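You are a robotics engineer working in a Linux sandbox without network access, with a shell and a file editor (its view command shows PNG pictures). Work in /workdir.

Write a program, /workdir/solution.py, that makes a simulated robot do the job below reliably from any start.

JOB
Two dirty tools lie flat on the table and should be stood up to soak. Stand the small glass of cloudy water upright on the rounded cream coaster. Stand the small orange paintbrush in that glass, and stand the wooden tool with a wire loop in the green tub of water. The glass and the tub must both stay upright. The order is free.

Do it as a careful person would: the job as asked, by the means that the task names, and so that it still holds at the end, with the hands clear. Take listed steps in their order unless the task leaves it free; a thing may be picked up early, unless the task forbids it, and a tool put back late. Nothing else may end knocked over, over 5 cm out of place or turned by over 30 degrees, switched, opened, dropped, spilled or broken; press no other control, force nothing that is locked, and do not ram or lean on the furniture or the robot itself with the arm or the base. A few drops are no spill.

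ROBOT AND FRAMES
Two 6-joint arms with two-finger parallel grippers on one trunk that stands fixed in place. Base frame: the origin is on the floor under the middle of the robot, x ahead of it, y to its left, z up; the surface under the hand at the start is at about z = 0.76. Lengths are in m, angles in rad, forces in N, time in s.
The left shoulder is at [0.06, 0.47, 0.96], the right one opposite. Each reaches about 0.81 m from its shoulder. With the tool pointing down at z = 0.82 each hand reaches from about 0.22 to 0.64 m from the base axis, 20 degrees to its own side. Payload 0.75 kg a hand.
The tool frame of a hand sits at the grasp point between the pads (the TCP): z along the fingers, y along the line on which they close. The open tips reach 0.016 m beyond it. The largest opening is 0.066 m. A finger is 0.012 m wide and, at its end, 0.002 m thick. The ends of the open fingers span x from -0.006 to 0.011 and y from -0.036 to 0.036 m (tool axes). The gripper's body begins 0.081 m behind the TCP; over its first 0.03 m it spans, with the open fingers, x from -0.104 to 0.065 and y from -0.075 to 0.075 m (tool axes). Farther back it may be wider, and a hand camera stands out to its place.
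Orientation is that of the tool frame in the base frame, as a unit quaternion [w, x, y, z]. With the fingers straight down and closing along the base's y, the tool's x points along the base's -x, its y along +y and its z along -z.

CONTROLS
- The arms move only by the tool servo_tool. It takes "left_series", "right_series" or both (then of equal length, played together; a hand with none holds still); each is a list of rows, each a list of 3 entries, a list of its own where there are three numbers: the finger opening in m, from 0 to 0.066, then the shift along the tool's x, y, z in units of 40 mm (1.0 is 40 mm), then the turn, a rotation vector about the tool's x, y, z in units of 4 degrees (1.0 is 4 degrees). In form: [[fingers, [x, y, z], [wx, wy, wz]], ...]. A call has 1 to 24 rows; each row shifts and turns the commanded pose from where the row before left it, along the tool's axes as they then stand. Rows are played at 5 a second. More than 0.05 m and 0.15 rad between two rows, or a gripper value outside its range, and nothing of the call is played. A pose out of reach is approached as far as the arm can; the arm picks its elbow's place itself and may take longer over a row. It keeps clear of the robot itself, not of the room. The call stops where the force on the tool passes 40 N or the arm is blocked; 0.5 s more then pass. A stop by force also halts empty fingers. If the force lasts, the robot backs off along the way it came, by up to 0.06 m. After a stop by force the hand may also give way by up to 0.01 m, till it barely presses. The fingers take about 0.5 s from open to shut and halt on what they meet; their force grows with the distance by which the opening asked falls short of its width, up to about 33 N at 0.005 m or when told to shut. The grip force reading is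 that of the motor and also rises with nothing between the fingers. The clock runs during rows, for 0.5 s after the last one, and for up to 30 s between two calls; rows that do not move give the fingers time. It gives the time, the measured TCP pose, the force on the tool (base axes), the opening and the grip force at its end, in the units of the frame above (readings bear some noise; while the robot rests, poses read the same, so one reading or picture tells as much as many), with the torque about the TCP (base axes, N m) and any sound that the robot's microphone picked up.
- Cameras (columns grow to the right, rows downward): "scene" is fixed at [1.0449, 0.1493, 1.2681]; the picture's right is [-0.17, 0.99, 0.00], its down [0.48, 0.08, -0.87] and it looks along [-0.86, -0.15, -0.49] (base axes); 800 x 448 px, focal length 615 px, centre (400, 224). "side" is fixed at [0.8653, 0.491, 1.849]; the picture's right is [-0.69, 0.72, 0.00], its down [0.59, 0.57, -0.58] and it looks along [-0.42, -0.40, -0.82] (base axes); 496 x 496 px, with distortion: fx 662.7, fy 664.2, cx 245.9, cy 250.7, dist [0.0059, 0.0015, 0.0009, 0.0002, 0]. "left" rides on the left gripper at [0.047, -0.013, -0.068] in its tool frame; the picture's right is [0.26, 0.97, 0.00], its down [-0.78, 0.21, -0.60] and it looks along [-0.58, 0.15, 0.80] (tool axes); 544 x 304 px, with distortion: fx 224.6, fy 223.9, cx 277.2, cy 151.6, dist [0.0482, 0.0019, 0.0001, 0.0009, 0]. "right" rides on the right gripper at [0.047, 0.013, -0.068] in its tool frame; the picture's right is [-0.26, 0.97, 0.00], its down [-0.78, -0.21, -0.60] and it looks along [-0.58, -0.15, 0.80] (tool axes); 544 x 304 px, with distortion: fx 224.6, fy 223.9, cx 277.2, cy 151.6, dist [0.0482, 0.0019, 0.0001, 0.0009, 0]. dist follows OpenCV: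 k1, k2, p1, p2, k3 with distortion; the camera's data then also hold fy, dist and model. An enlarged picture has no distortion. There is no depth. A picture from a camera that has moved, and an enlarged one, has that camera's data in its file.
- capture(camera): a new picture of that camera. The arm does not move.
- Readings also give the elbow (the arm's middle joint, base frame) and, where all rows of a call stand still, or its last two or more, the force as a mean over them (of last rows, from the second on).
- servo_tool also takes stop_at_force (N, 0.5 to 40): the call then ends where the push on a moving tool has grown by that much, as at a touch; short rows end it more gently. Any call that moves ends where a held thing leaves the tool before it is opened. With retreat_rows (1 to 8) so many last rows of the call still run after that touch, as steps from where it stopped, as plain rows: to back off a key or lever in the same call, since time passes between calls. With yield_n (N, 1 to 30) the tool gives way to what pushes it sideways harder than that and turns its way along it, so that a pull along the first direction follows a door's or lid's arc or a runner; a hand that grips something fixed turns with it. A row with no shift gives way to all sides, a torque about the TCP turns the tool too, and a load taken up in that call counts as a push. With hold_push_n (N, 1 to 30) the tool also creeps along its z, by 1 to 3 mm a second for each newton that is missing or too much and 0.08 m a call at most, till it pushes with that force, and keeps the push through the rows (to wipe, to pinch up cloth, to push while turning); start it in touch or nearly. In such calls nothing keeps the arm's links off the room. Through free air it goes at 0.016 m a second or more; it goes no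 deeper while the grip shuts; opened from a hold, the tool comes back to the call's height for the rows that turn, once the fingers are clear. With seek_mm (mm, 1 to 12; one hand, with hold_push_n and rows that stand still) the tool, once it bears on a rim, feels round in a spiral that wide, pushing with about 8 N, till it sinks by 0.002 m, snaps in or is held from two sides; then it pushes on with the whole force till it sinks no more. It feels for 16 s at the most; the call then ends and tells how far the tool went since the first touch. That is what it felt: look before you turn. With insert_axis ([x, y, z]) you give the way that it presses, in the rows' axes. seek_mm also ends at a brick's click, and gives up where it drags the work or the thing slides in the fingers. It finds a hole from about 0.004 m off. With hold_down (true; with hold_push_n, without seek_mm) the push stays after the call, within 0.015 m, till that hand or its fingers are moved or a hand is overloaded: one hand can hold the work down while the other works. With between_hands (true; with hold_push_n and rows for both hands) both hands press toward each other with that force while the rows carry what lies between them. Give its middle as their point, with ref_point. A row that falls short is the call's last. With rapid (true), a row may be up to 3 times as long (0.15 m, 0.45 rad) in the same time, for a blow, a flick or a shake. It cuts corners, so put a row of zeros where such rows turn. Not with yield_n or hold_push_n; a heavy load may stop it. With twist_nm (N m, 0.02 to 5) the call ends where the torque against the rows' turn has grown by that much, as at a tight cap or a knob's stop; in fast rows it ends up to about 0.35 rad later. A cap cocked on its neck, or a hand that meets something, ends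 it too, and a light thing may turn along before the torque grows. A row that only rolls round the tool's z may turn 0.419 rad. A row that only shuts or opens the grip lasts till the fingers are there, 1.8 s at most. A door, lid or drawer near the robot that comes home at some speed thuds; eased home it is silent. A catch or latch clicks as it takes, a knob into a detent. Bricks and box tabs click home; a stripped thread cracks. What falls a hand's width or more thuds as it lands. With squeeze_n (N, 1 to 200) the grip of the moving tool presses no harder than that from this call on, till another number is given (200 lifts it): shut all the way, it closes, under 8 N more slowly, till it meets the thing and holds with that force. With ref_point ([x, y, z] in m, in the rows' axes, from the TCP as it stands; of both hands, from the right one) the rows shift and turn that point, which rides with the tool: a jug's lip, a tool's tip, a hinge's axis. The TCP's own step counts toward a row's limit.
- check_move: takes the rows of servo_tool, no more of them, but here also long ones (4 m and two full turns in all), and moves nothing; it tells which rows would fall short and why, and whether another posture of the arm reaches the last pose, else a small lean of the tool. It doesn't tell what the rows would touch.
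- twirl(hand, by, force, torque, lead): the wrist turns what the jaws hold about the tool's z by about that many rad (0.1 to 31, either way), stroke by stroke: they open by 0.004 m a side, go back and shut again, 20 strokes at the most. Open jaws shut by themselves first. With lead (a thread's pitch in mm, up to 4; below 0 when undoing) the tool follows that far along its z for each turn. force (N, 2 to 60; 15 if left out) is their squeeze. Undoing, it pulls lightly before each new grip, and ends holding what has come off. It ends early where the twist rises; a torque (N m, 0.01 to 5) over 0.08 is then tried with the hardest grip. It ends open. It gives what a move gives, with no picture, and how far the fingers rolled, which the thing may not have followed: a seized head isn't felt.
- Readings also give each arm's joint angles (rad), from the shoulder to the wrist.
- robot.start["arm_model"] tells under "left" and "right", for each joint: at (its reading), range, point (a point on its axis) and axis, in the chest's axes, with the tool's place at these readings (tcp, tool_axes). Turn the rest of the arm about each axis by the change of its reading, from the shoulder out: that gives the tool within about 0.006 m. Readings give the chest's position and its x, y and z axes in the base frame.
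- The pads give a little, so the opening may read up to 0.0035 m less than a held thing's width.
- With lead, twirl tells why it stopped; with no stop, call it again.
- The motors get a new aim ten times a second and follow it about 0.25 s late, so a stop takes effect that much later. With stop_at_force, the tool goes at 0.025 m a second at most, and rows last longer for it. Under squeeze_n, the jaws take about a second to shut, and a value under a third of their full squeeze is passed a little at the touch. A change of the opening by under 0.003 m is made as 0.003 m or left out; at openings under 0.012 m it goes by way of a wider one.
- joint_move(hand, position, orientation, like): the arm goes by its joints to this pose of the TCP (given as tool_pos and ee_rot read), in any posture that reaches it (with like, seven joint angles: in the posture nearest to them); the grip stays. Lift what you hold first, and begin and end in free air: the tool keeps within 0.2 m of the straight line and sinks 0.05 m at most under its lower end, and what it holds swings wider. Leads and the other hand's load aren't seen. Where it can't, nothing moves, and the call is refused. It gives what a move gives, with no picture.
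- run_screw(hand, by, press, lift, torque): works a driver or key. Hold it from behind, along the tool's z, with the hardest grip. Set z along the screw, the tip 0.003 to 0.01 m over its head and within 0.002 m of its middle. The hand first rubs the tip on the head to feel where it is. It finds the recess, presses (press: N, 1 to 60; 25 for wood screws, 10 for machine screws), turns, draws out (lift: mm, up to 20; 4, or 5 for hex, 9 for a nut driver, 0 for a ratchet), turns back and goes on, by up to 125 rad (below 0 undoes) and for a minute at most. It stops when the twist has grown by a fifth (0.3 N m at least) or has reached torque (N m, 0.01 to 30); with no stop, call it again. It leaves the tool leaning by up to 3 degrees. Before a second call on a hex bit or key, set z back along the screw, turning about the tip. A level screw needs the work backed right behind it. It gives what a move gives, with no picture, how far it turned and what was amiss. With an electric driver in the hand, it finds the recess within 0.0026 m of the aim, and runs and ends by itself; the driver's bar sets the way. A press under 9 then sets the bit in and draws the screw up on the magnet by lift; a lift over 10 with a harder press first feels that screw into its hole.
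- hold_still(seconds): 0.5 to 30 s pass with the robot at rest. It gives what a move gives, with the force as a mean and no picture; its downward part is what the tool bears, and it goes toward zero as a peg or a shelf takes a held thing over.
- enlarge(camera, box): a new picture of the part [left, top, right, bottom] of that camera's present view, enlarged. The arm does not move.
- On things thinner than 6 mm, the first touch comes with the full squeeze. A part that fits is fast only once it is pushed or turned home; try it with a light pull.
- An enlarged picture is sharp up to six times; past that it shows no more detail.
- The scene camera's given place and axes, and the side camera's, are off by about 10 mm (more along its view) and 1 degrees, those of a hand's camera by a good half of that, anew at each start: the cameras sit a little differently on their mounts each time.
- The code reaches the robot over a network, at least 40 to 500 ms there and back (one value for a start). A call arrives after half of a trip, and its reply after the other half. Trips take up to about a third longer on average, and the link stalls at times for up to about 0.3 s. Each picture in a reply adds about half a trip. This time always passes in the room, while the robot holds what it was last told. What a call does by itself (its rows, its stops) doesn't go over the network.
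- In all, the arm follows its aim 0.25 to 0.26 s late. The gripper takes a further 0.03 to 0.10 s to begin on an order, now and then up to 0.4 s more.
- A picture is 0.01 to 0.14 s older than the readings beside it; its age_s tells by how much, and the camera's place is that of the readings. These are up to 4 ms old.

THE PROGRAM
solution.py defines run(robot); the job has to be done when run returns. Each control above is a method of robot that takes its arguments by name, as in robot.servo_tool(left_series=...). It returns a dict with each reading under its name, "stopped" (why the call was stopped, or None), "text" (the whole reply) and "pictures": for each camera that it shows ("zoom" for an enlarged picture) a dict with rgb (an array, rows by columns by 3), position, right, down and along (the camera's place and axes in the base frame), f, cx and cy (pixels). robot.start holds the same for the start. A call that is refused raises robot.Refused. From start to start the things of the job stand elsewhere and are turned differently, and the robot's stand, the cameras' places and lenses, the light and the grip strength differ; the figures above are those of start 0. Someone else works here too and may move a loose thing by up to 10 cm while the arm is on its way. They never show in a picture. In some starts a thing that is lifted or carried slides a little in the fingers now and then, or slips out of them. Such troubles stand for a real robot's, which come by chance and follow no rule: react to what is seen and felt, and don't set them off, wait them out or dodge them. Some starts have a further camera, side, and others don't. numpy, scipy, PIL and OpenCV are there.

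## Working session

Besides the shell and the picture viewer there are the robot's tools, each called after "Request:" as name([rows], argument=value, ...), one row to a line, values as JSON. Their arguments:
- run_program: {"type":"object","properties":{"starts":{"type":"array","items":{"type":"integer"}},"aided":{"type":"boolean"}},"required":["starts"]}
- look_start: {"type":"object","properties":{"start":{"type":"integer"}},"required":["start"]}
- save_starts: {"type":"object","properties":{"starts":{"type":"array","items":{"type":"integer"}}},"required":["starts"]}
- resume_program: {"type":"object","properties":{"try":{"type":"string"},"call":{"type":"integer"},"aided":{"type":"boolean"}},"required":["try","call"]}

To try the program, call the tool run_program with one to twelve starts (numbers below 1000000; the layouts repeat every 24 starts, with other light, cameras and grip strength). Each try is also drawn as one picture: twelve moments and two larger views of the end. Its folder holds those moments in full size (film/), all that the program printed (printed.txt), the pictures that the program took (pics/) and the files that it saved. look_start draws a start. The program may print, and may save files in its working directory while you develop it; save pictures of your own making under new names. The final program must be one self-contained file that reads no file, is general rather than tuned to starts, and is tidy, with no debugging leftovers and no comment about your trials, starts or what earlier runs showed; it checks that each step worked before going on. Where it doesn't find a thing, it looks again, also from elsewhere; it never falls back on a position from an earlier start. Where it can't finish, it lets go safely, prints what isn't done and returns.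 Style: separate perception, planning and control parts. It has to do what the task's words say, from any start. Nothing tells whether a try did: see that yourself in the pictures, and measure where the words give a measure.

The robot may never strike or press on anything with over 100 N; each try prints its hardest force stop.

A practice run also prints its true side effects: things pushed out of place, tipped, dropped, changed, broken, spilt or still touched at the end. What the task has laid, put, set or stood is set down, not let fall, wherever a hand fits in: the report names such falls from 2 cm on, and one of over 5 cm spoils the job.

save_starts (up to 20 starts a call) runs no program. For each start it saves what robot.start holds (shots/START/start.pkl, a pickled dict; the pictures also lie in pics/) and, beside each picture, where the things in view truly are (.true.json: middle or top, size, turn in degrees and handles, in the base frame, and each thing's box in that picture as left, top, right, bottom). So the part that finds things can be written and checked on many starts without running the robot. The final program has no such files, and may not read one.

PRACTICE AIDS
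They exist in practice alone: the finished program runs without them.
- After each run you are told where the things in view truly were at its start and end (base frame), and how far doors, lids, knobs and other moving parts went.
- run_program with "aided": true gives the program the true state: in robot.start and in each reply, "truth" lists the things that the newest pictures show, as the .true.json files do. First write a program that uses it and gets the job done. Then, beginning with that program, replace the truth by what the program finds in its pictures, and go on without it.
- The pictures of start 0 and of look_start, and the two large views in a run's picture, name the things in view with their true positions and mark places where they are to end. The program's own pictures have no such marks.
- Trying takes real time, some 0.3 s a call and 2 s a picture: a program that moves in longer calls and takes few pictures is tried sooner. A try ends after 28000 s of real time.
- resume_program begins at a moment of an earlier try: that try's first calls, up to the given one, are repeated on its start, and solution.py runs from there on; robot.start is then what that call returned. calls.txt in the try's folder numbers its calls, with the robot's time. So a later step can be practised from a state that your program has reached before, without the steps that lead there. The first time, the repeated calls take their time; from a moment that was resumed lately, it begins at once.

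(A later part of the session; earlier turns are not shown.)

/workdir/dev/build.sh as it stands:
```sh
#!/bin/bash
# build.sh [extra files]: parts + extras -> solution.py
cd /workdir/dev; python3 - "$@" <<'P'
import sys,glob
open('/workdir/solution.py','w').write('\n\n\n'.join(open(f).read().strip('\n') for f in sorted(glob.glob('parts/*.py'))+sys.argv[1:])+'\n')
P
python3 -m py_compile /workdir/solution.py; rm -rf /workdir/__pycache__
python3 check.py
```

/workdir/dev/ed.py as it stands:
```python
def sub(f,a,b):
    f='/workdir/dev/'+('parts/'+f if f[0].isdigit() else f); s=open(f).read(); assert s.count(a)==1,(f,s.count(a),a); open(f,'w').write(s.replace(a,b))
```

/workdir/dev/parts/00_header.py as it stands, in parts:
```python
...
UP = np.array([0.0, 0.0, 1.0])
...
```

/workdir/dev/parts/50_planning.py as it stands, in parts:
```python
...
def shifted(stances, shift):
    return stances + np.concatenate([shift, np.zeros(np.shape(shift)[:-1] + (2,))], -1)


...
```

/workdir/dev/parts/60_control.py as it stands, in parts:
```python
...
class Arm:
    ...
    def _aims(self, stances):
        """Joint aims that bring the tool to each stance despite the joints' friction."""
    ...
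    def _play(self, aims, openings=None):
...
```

```bash
cd /workdir/dev; cat parts/60_control.py
```

```text
# =============================================================================
# Control
# =============================================================================

class Arm:
    """Moves one arm through true stances, allowing for its calibration and friction."""

    # How far a joint's aim must lead it to move it toward larger or smaller angles.
    LEAD_UP = np.array([0.002, 0.009, 0.007, 0.003, 0.002, 0.004])
    LEAD_DOWN = np.array([-0.001, -0.020, -0.007, -0.005, -0.007, -0.002])
    ROWS_PER_CALL = 24

    def __init__(self, rig, side):
        self.rig, self.side = rig, side
        self.kinematics = rig.kinematics[side]
        self.opening = WIDE_OPEN
        self.aim = self.readings

    @property
    def readings(self):
        return np.array(self.rig.reply[f"{self.side}_joint angles"])[Kinematics.REAL_JOINTS]

    @property
    def pose(self):
        return self.rig.calibration.tool_pose(self.side, self.readings)

    @property
    def stance(self):
        pose = self.pose
        azimuth = np.arctan2(-pose[0, 1], pose[1, 1])
        tilt = np.arctan2(pose[:3, 2] @ heading(azimuth), -pose[2, 2])
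        return self.kinematics.unwound([*pose[:3, 3], azimuth, tilt])

    @property
    def width(self):
        return self.rig.reply[f"{self.side}_gripper_width"]

    @property
    def support(self):
        """The upward force on the hand, with the joints' friction in it."""
        return self.rig.reply[f"{self.side}_ft_force"][2]

    def follow(self, route, pace=1.0, opening=None):
        """Goes through the stances of `route` in turn, easing in and out."""
        self.opening = self.opening if opening is None else opening
        corners = np.array([self.stance, *self.kinematics.unwound(route)])
        legs = np.diff(corners, axis=0)
        rows = np.maximum(np.linalg.norm(legs[:, :3], axis=1) / 0.022,
                          np.linalg.norm(legs[:, 3:], axis=1) / 0.085) / pace
        reached = np.r_[0, np.cumsum(rows + 1e-9)]
        calls = int(np.ceil(reached[-1] / (self.ROWS_PER_CALL - 4)))
        length = reached[-1] / calls
        count = int(np.ceil(length)) + (3 if length > 2 else 1)
        speeds = np.minimum(np.minimum(np.arange(count) + 1, count - np.arange(count)), 2.5)
        for call in range(calls):
            marks = length * (call + np.cumsum(speeds) / speeds.sum())
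            stances = np.stack([np.interp(marks, reached, column) for column in corners.T], 1)
            self._play(self._aims(stances))

    def settle(self, stance, tolerance=0.002):
        """Corrects what friction left of the way to `stance`."""
        for _ in range(3):
            if np.linalg.norm(self.pose[:3, 3] - stance[:3]) < tolerance:
                return
            self._play(self._aims([stance]) * 2)

    def touch_down(self, stance):
        """Goes to just over `stance`, and on down by small steps until the hand or its load bears lightly."""
        self.follow([shifted(stance, 0.008 * UP)], pace=0.4)
        heights, free = [], 4.0
        for _ in range(20):
            now = self.stance
            heights.append(now[2] - stance[2])
            stalled = len(heights) > 3 and heights[-4] - heights[-1] < 0.0004
            if heights[-1] < -0.006 or self.support > free + (4 if heights[-1] < 0.005 else 10) or stalled and heights[-1] < 0.002:
                break
            wanted = shifted(now, -0.0015 * UP)
            if heights[-1] > 0.004:
                free = np.clip(self.support, free, 7.0)
                wanted[[0, 1, 3, 4]] = (now + stance)[[0, 1, 3, 4]] / 2
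            self._play(self._aims([wanted]))
        if heights[-1] > 0.006:
            raise Setback(f"the {self.side} hand bears on something before it is down")
        self.rest(share=0.5)

    def rest(self, share=1.0):
        """Takes the pull, or a share of it, off the joints, so that the arm doesn't creep or press on."""
        slack = self.readings + (self.LEAD_UP + self.LEAD_DOWN) / 2
        self._play([self.aim + share * (slack - self.aim)])

    def grip(self, opening, steps):
        """Moves the jaws gently to an opening, and gives them time to get there. If a
        fingertip catches on the table, the arm gives way and the jaws go on from there."""
        self.opening = opening
        for _ in range(3):
            openings = np.r_[np.linspace(self.width, opening, steps + 1)[1:], opening, opening]
            with suppress(Setback):
                return self._play([self.aim] * len(openings), openings)
        raise Setback(f"the {self.side} jaws are stuck")

    def _aims(self, stances):
        """Joint aims that bring the tool to each stance despite the joints' friction."""
        at, aims = self.readings, []
        lead = self.aim - at
        for wanted in self.rig.calibration.readings_for(self.side, stances):
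            up, down = wanted - at > 0.0008, wanted - at < -0.0008
            lead = np.where(up, np.maximum(lead, self.LEAD_UP), lead)
            lead = np.where(down, np.minimum(lead, self.LEAD_DOWN), lead)
            lead = np.clip(lead, 2 * self.LEAD_DOWN - 0.01, 2 * self.LEAD_UP + 0.01)
            at = np.where(up | down, wanted, at)
            aims.append(wanted + lead)
        return aims

    def _play(self, aims, openings=None):
        rows, before = [], self.kinematics.pose(self.aim)
        openings = np.full(len(aims), self.opening) if openings is None else openings.clip(0, WIDE_OPEN)
        for aim, opening in zip(aims, openings):
            after = self.kinematics.pose(aim)
            step = pose_change(np.eye(4), np.linalg.inv(before) @ after)
            rows.append([float(opening), (step[:3] / 0.04).tolist(), (np.degrees(step[3:]) / 4).tolist()])
            before = after
        reply = self.rig.reply = self.rig.call("servo_tool", **{f"{self.side}_series": rows})
        self.aim = self.readings if reply["stopped"] else aims[-1]
        if reply["stopped"]:
            raise Setback(f"the {self.side} arm stopped: {reply['stopped']}")


class Rig:
    """The robot: its two arms, its cameras and their calibration."""

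    def __init__(self, robot):
        self.robot, self.reply = robot, robot.start
        self.lenses = robot.start["pictures"]
        self.kinematics = {side: Kinematics(robot.start["arm_model"][side], robot.start["chest position"])
                           for side in SIDES}
        self.calibration = Calibration(self.kinematics, self.lenses)
        self.arms = {side: Arm(self, side) for side in SIDES}
        self.mounts = {side: np.linalg.inv(self.arms[side].pose) @ told_pose(self.lenses[side]) for side in SIDES}

    def call(self, control, **arguments):
        try:
            return getattr(self.robot, control)(**arguments)
        except self.robot.Refused as refusal:
            raise Setback(f"a call was refused: {refusal}") from None

    def look(self, cameras, points, detail):
        """A view from each camera that can see some of the points, enlarged to about
        `detail` pixels per metre."""
        joints = {side: arm.readings for side, arm in self.arms.items()}
        openings = {side: arm.width for side, arm in self.arms.items()}
        views = []
        for camera in cameras:
            lens = self.lenses[camera]
            told = (self.kinematics[camera].pose(joints[camera]) @ self.mounts[camera]
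                    if camera in SIDES else told_pose(lens))
            to_camera = np.linalg.inv(self.calibration.camera_pose(camera, told, joints))
            boxes, depth = zoom_boxes(lens, carry(to_camera, points), detail)
            tiles = [self.call("enlarge", camera=camera, box=box)["pictures"]["zoom"] for box in boxes]
            if tiles:
                views.append(View(camera, tiles, depth, joints, openings))
                self.calibration.place(views[-1])
        return views
```

```bash
cd /workdir/dev; cat parts/70_job.py
```

```text
# =============================================================================
# The job
# =============================================================================

class Job:
    """Looks, plans and moves one thing at a time until everything is at its goal."""

    # Between them, these show all of the table from many sides and turn every joint.
    LOOKOUTS = [(0.28, 0.10, 1.02, 10, -14), (0.41, 0.10, 1.02, 25, -5), (0.50, 0.10, 0.99, -20, 18),
                (0.46, 0.12, 0.98, -120, 12), (0.44, 0.14, 1.00, -175, -15), (0.30, 0.08, 0.99, -85, -8),
                (0.36, 0.20, 0.98, -55, 28)]
    TABLE = lattice(np.linspace(0.2, 0.74, 19), np.linspace(-0.38, 0.32, 24), [TABLE_Z])
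    MOST_MOVES = 14

    def __init__(self, robot):
        self.rig = Rig(robot)
        self.arms, self.cameras = self.rig.arms, list(self.rig.lenses)
        self.scene, self.hold = None, None

    def run(self):
        try:
            self.survey()
            for _ in range(self.MOST_MOVES):
                choice = self.choose()
                if choice is None:
                    break
                self.move(*choice)
        except Setback as setback:
            print(f"Giving up: {setback}.")
        for kind in self.scene.left_to_do() if self.scene else GOALS:
            print(f"Not done: the {kind.name} was not seen standing on or in the {GOALS[kind].name}.")

    def move(self, visit, relayed):
        """Takes one thing a stage toward its goal, and looks at the outcome."""
        try:
            self.take(visit)
            self.leave(visit.side, relayed)
        except Setback as setback:
            print(f"Trying again: {setback}.")
            self.let_go(visit.side)
        self.go_home(visit.side)
        self.check()

    # ----- knowing where things are

    def survey(self):
        """Calibrates the robot on the table and finds the things and the clutter."""
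        for side, arm in self.arms.items():
            arm.follow([HOMES[side]], opening=WIDE_OPEN)
            arm.rest()
        for shift in ([0, 0, 0], [-0.02, 0.02, 0.01], [0.01, -0.02, -0.01]):
            views = self.rig.look([camera for camera in self.rig.lenses if camera not in SIDES], self.TABLE, 1700)
            for side, arm in self.arms.items():
                for lookout in self.LOOKOUTS:
                    arm.follow([shifted(stance_of(side, *lookout), shift)])
                    arm.rest()
                    views += self.rig.look([side], self.TABLE, 1200)
                arm.follow([HOMES[side]])
                arm.rest()
            agreeing = self.rig.calibration.fit(views)
            if all(agreeing.count(side) > len(self.LOOKOUTS) / 2 for side in SIDES):
                self.cameras = [camera for camera in self.rig.lenses if camera in agreeing]
                self.scene = Scene([view for view in views if view.camera in self.cameras])
                if not self.scene.lost:
                    return
        if not self.scene:
            raise Setback("the cameras could not be calibrated")

    def glance(self, things):
        """Close views of the places of some things, from every camera."""
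        points = padded(np.concatenate([thing.surface() for thing in things]), 0.025)
        return self.rig.look(self.cameras, points, 1800)

    def check(self):
        """Looks whether the things are where they should be, and searches for those that aren't."""
        for kind in sorted(self.scene.things, key=KINDS.index):
            self.scene.update([kind], self.glance([self.scene.things[kind]]))
        self.search(SIDES)

    def search(self, free_sides):
        """Looks all over the table for what is lost: from where the cameras are, and
        then from the lookouts of the hands that are free."""
        if not self.scene.lost:
            return
        views = self.rig.look(self.cameras, self.TABLE, 1400)
        self.scene.update(self.scene.lost, views, anywhere=True)
        for side in free_sides:
            if self.scene.lost:
                for lookout in self.LOOKOUTS:
                    with suppress(Setback):
                        self.travel(side, stance_of(side, *lookout), WIDE_OPEN)
                        views += self.rig.look([side], self.TABLE, 1200)
                self.go_home(side)
                self.scene.update(self.scene.lost, views, anywhere=True)

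    def is_holding(self, side):
        """Whether the jaws stand as wide as the thing that they should hold."""
        return bool(self.hold) and 0.6 * self.hold.kind.radius < self.arms[side].width < 2 * self.hold.kind.radius + 0.005

    def feel(self, side):
        if not self.is_holding(side):
            raise Setback(f"the {self.hold.kind.name} is not in the {side} hand")

    def watch_hold(self, side, kinds=()):
        """Measures how the held thing sits in the hand, and where some other things are."""
        self.feel(side)
        pose = self.arms[side].pose
        views = self.glance([self.hold.carried(pose)] + [self.scene.things[kind] for kind in kinds])
        self.hold = self.scene.measure_hold(self.hold, pose, views)
        self.scene.update(kinds, views)

    # ----- deciding

    def planner(self):
        stances = {side: arm.stance for side, arm in self.arms.items()}
        return Planner(self.rig.kinematics, self.scene.clutter, self.scene.things, stances)

    def choose(self):
        """The next pick: the glass before the tools, the easier tool first."""
        choices = []
        for kind in filter(self.scene.is_known, self.scene.left_to_do()):
            if kind in TOOLS and self.scene.things[kind].is_standing:
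                continue
            visit, relayed = self.planner().transfer(kind)
            if visit and kind is GLASS:
                return visit, relayed
            if visit:
                choices.append((visit, relayed))
        return min(choices, key=lambda choice: choice[0].cost, default=None)

    # ----- moving

    def travel(self, side, goal, opening, hold=None, short=0.0):
        """Goes by a clear route to a stance, or until it is `short` of it."""
        arm = self.arms[side]
        route = self.planner().route(side, goal, arm.width if hold else opening, hold)
        if route is None:
            raise Setback(f"no clear way for the {side} arm")
        route = route[:1 + np.argmax(np.linalg.norm(route[:, :3] - goal[:3], axis=1) <= short)]
        arm.follow(route, pace=0.45 if hold and hold.kind is GLASS else 0.9, opening=opening)
        arm.rest()

    def go_home(self, side):
        arm, home = self.arms[side], HOMES[side]
        route = self.planner().route(side, home, arm.opening)
        arm.follow([shifted(arm.stance, 0.1 * UP), home] if route is None else route)
        arm.grip(WIDE_OPEN, steps=1)
        arm.rest()

    def take(self, visit):
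        """Picks a thing up."""
        side, kind, arm = visit.side, visit.hold.kind, self.arms[visit.side]
        self.travel(side, visit.stances[0], opening_for(kind))
        visit = self.aim_again(visit)
        before, at, _ = visit.stances
        arm.follow([at + (before - at) * (0.65 if kind is GLASS else 0.35)], pace=0.4)
        arm.rest()
        visit = self.aim_again(visit)
        _, at, raised = visit.stances
        if kind is GLASS:
            arm.follow([at], pace=0.4)
            arm.settle(at)
        else:
            arm.touch_down(at)
        self.hold = visit.hold
        arm.grip(0.0, steps=6)
        self.feel(side)
        arm.follow([raised], pace=0.3)
        arm.settle(raised, 0.005)
        self.watch_hold(side)

    def aim_again(self, visit):
        """The same pick, aimed at where the thing is now seen."""
        kind = visit.hold.kind
        self.scene.update([kind], self.glance([self.scene.things[kind]]))
        again = self.planner().pick(visit.side, visit.hold, visit)
        if kind in self.scene.lost or np.isinf(again.cost) or effort(visit.stances[1], again.stances[1]) > 0.015:
            raise Setback(f"the {kind.name} is not where it was")
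        return again

    def leave(self, side, on_table):
        """Brings the held thing to its goal, or to a stop on the table, and lets go."""
        arm = self.arms[side]
        for _ in range(3):
            above, at, after = self.line_up(side, on_table)
            if self.lower(side, at, on_table):
                self.release(side)
                arm.follow([after], pace=0.4)
                return
            arm.follow([above], pace=0.3)
        raise Setback(f"the {self.hold.kind.name} does not go into its place")

    def line_up(self, side, on_table):
        """Carries the held thing to over its place, as both are seen from there.
        Gives the stances for leaving it."""
        kind, arm, visit, arrived = self.hold.kind, self.arms[side], None, False
        for _ in range(7):
            plan = self.planner().set_down if on_table else self.planner().delivery
            last, visit = visit, plan(side, self.hold, visit)
            if np.isinf(visit.cost):
                raise Setback(f"no place for the {kind.name}")
            if arrived and effort(last.stances[0], visit.stances[0]) < 0.02:
                arm.follow(visit.stances[:1], pace=0.3)
                arm.settle(visit.stances[0])
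                return visit.stances
            # The glass stops short for a look: had it slid down in the jaws, it would sweep the coaster away.
            arrived = bool(last) or kind is not GLASS or on_table
            self.travel(side, visit.stances[0], 0.0, self.hold, short=0.0 if arrived else 0.1)
            self.watch_hold(side, [] if on_table else [GOALS[kind]])
            if not on_table and not self.scene.is_known(kind):
                self.search([other(side)])
                # A coaster that shows nowhere else is hidden under the glass.
                if kind in TOOLS and not self.scene.is_known(kind):
                    raise Setback(f"the {GOALS[kind].name} is not to be seen")
        raise Setback(f"the {kind.name} does not line up with its place")

    def lower(self, side, stance, on_table):
        """Lowers the held thing into its place. Tells whether it may be let go there."""
        kind, arm = self.hold.kind, self.arms[side]
        try:
            if on_table or kind is GLASS:
                arm.touch_down(stance)
                return True
            arm.follow([stance], pace=0.25)
            arm.settle(stance)
        except Setback:
            self.feel(side)
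            return False
        self.watch_hold(side, [GOALS[kind]])
        self.search([])
        return self.scene.is_over_goal(kind)

    def release(self, side):
        arm, kind = self.arms[side], self.hold.kind
        self.scene.things[kind], self.hold = self.hold.carried(arm.pose), None
        arm.grip(opening_for(kind), steps=5)

    def let_go(self, side):
        """Sets down what the hand still holds, if need be right where it is, and draws the open hand back."""
        arm = self.arms[side]
        if self.is_holding(side):
            try:
                arm.follow([shifted(arm.stance, 0.03 * UP)], pace=0.3)
                return self.leave(side, on_table=True)
            except Setback:
                if self.is_holding(side):
                    self.lower_in_place(side)
        if self.hold:
            self.release(side)
        arm.follow([shifted(arm.stance, -Planner.BACK_OFF * arm.pose[:3, 2])], pace=0.5)

    def lower_in_place(self, side):
        arm = self.arms[side]
        lowest = carry(arm.pose, np.concatenate([self.hold.surface(), *finger_points(arm.width, 0.02)]))[:, 2].min()
        with suppress(Setback):
            arm.touch_down(shifted(arm.stance, (TABLE_Z - lowest) * UP))


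def run(robot):
    Job(robot).run()
```

```bash
cd /workdir/dev; python3 - <<'E'
from ed import sub
sub('60_control.py', '''            wanted = shifted(now, -0.0015 * UP)
            if heights[-1] > 0.004:
                free = np.clip(self.support, free, 7.0)
                wanted[[0, 1, 3, 4]] = (now + stance)[[0, 1, 3, 4]] / 2
            self._play(self._aims([wanted]))
''', '''            if heights[-1] > 0.004:
                free = np.clip(self.support, free, 7.0)
            wanted = (now + stance) / 2
            wanted[2] = now[2] - 0.0015
            self._play(self._aims([wanted]))
''')
E
./build.sh recorder.py; cat an.py | head -60; python3 an.py 020
```

```text
unused: ['_time']
import glob,re,sys,numpy as np
for p in sorted(glob.glob('/workdir/runs/%s_*/notes.txt'%sys.argv[1])):
    out=[]; moves=''
    for l in open(p):
        l=re.sub(r' +',' ',l).replace('[ ','[').replace(' ]',']').strip(); n=l.split()[0][1:]; body=l.split('] ',1)[1]
        if body.startswith('MOVE '): w=body.split(); moves+=' '+w[1][0]+w[2][0]+('~' if 'relayed' in w else '')
        elif body.startswith('MOVED'):
            v=np.array(re.search(r'\[(.*?)\]',body)[1].split(),float)
            if not(('paintb' in body or 'loop' in body) and v[2]<-3 and np.linalg.norm(v)<30): out.append(n+' '+body[6:].split(' since')[0].replace('small ',''))
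        elif body.startswith(('LET','STOP','lowered False')): out.append(n+' '+body.replace('<run_path>.Setback: ','')[:60]) if 'STOPPED' not in body or 'force' in body else 0
        elif body.startswith('fit') and (body.count('7')<1 or 'scene' not in body): out.append(body)
        elif m:=re.search(r'shift \[(.*?)\] ([\d.]+) err \[(.*?)\] ([\d.]+)',body):
            s,e=(np.array(m[i].split(),float) for i in(1,3))
            if np.linalg.norm(s)>11 or float(m[2])>9 or np.linalg.norm(e)>14 or float(m[4])>9: out.append(n+' '+body.replace(' nv 4',''))
        elif 'NONE' in body and ('wide' in body or 'hand' in body or 'paint' not in body and 'wire' not in body): out.append(n+' '+body)
        elif m:=re.search(r'touched \[(.*?)\]',body):
            v=np.array(m[1].split(),float)
            if abs(v).max()>4.5: out.append(n+' '+body)
    print(p.split('/')[-2],moves); [print('    ',o) for o in out]
020_start137  gr pr wr~ wl pr~ pr
     173 paintbrush [71. -1. 0.]
     178 LET_GO the paintbrush is not where it was
     395 touched [7.5 5.8 1.] fz 3.50
     421 touched [4.8 4.6 0.4] fz 3.60
     470 touched [12.5 8.3 -1.4] fz 2.70
020_start138  gl wl pr~ pl
     141 touched [5.1 -2.7 -0.9] fz 5.60
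     187 touched [5. -7.1 0.] fz 2.40
     281 touched [1.8 5.2 2.8] fz 2.20
020_start139  gl wl pr pr
     256 paintbrush [93. 4. 0.]
     261 LET_GO the paintbrush is not where it was
020_start140  gl wl pr~ pl pl
     338 LET_GO the left arm stopped: stopped in row 10 (left hand): 
     408 L52 hand paint cert 3.76 shift [2.2 4.4 13.5] 12.39 err [-13.4 1.1 -7.9] 11.79
020_start141  gr pr wr~ wl
     262 touched [4.6 4. -0.] fz 3.60
020_start142  gl pr wr~ wl
     191 touched [8.3 3.4 -1.5] fz 2.90
020_start143  gr pr wr~ wl
     280 touched [6.9 5. -1.7] fz 6.60
020_start144  gr pr pr wr~ wl wl
     176 paintbrush [1. 62. 0.]
     181 LET_GO the paintbrush is not where it was
     245 L29 hand paint cert 3.15 shift [1.1 1.6 -2.6] 8.84 err [0.8 2.6 1.6] 11.49
     299 touched [9.8 7.5 -0.1] fz 3.60
     328 touched [7.8 5.3 -0.4] fz 2.40
     376 touched [4.6 -3.8 0.7] fz 1.60
     384 LET_GO the left arm stopped: stopped in row 5 (left hand): t
     442 touched [7.5 -11.7 0.9] fz 2.00
     449 L55 hand wire cert 2.63 shift [13.1 0.1 -0.1] 1.72 err [-1.2 3.9 -0.9] 0.97
020_start145  gr pr wl
     197 touched [12.4 15.2 -0.1] fz 1.10
     203 L19 hand paint cert 2.52 shift [19.2 0.5 -1.6] 1.03 err [0.9 3.3 -0.3] 1.76
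020_start146  gl wr~ wl pr~ pl~ pl
     213 touched [4.8 3.7 0.7] fz 4.80
     310 paintbrush [-4. 50. 0.]
     311 paintbrush [-2. 20. 0.]
     315 LET_GO the paintbrush is not where it was
```

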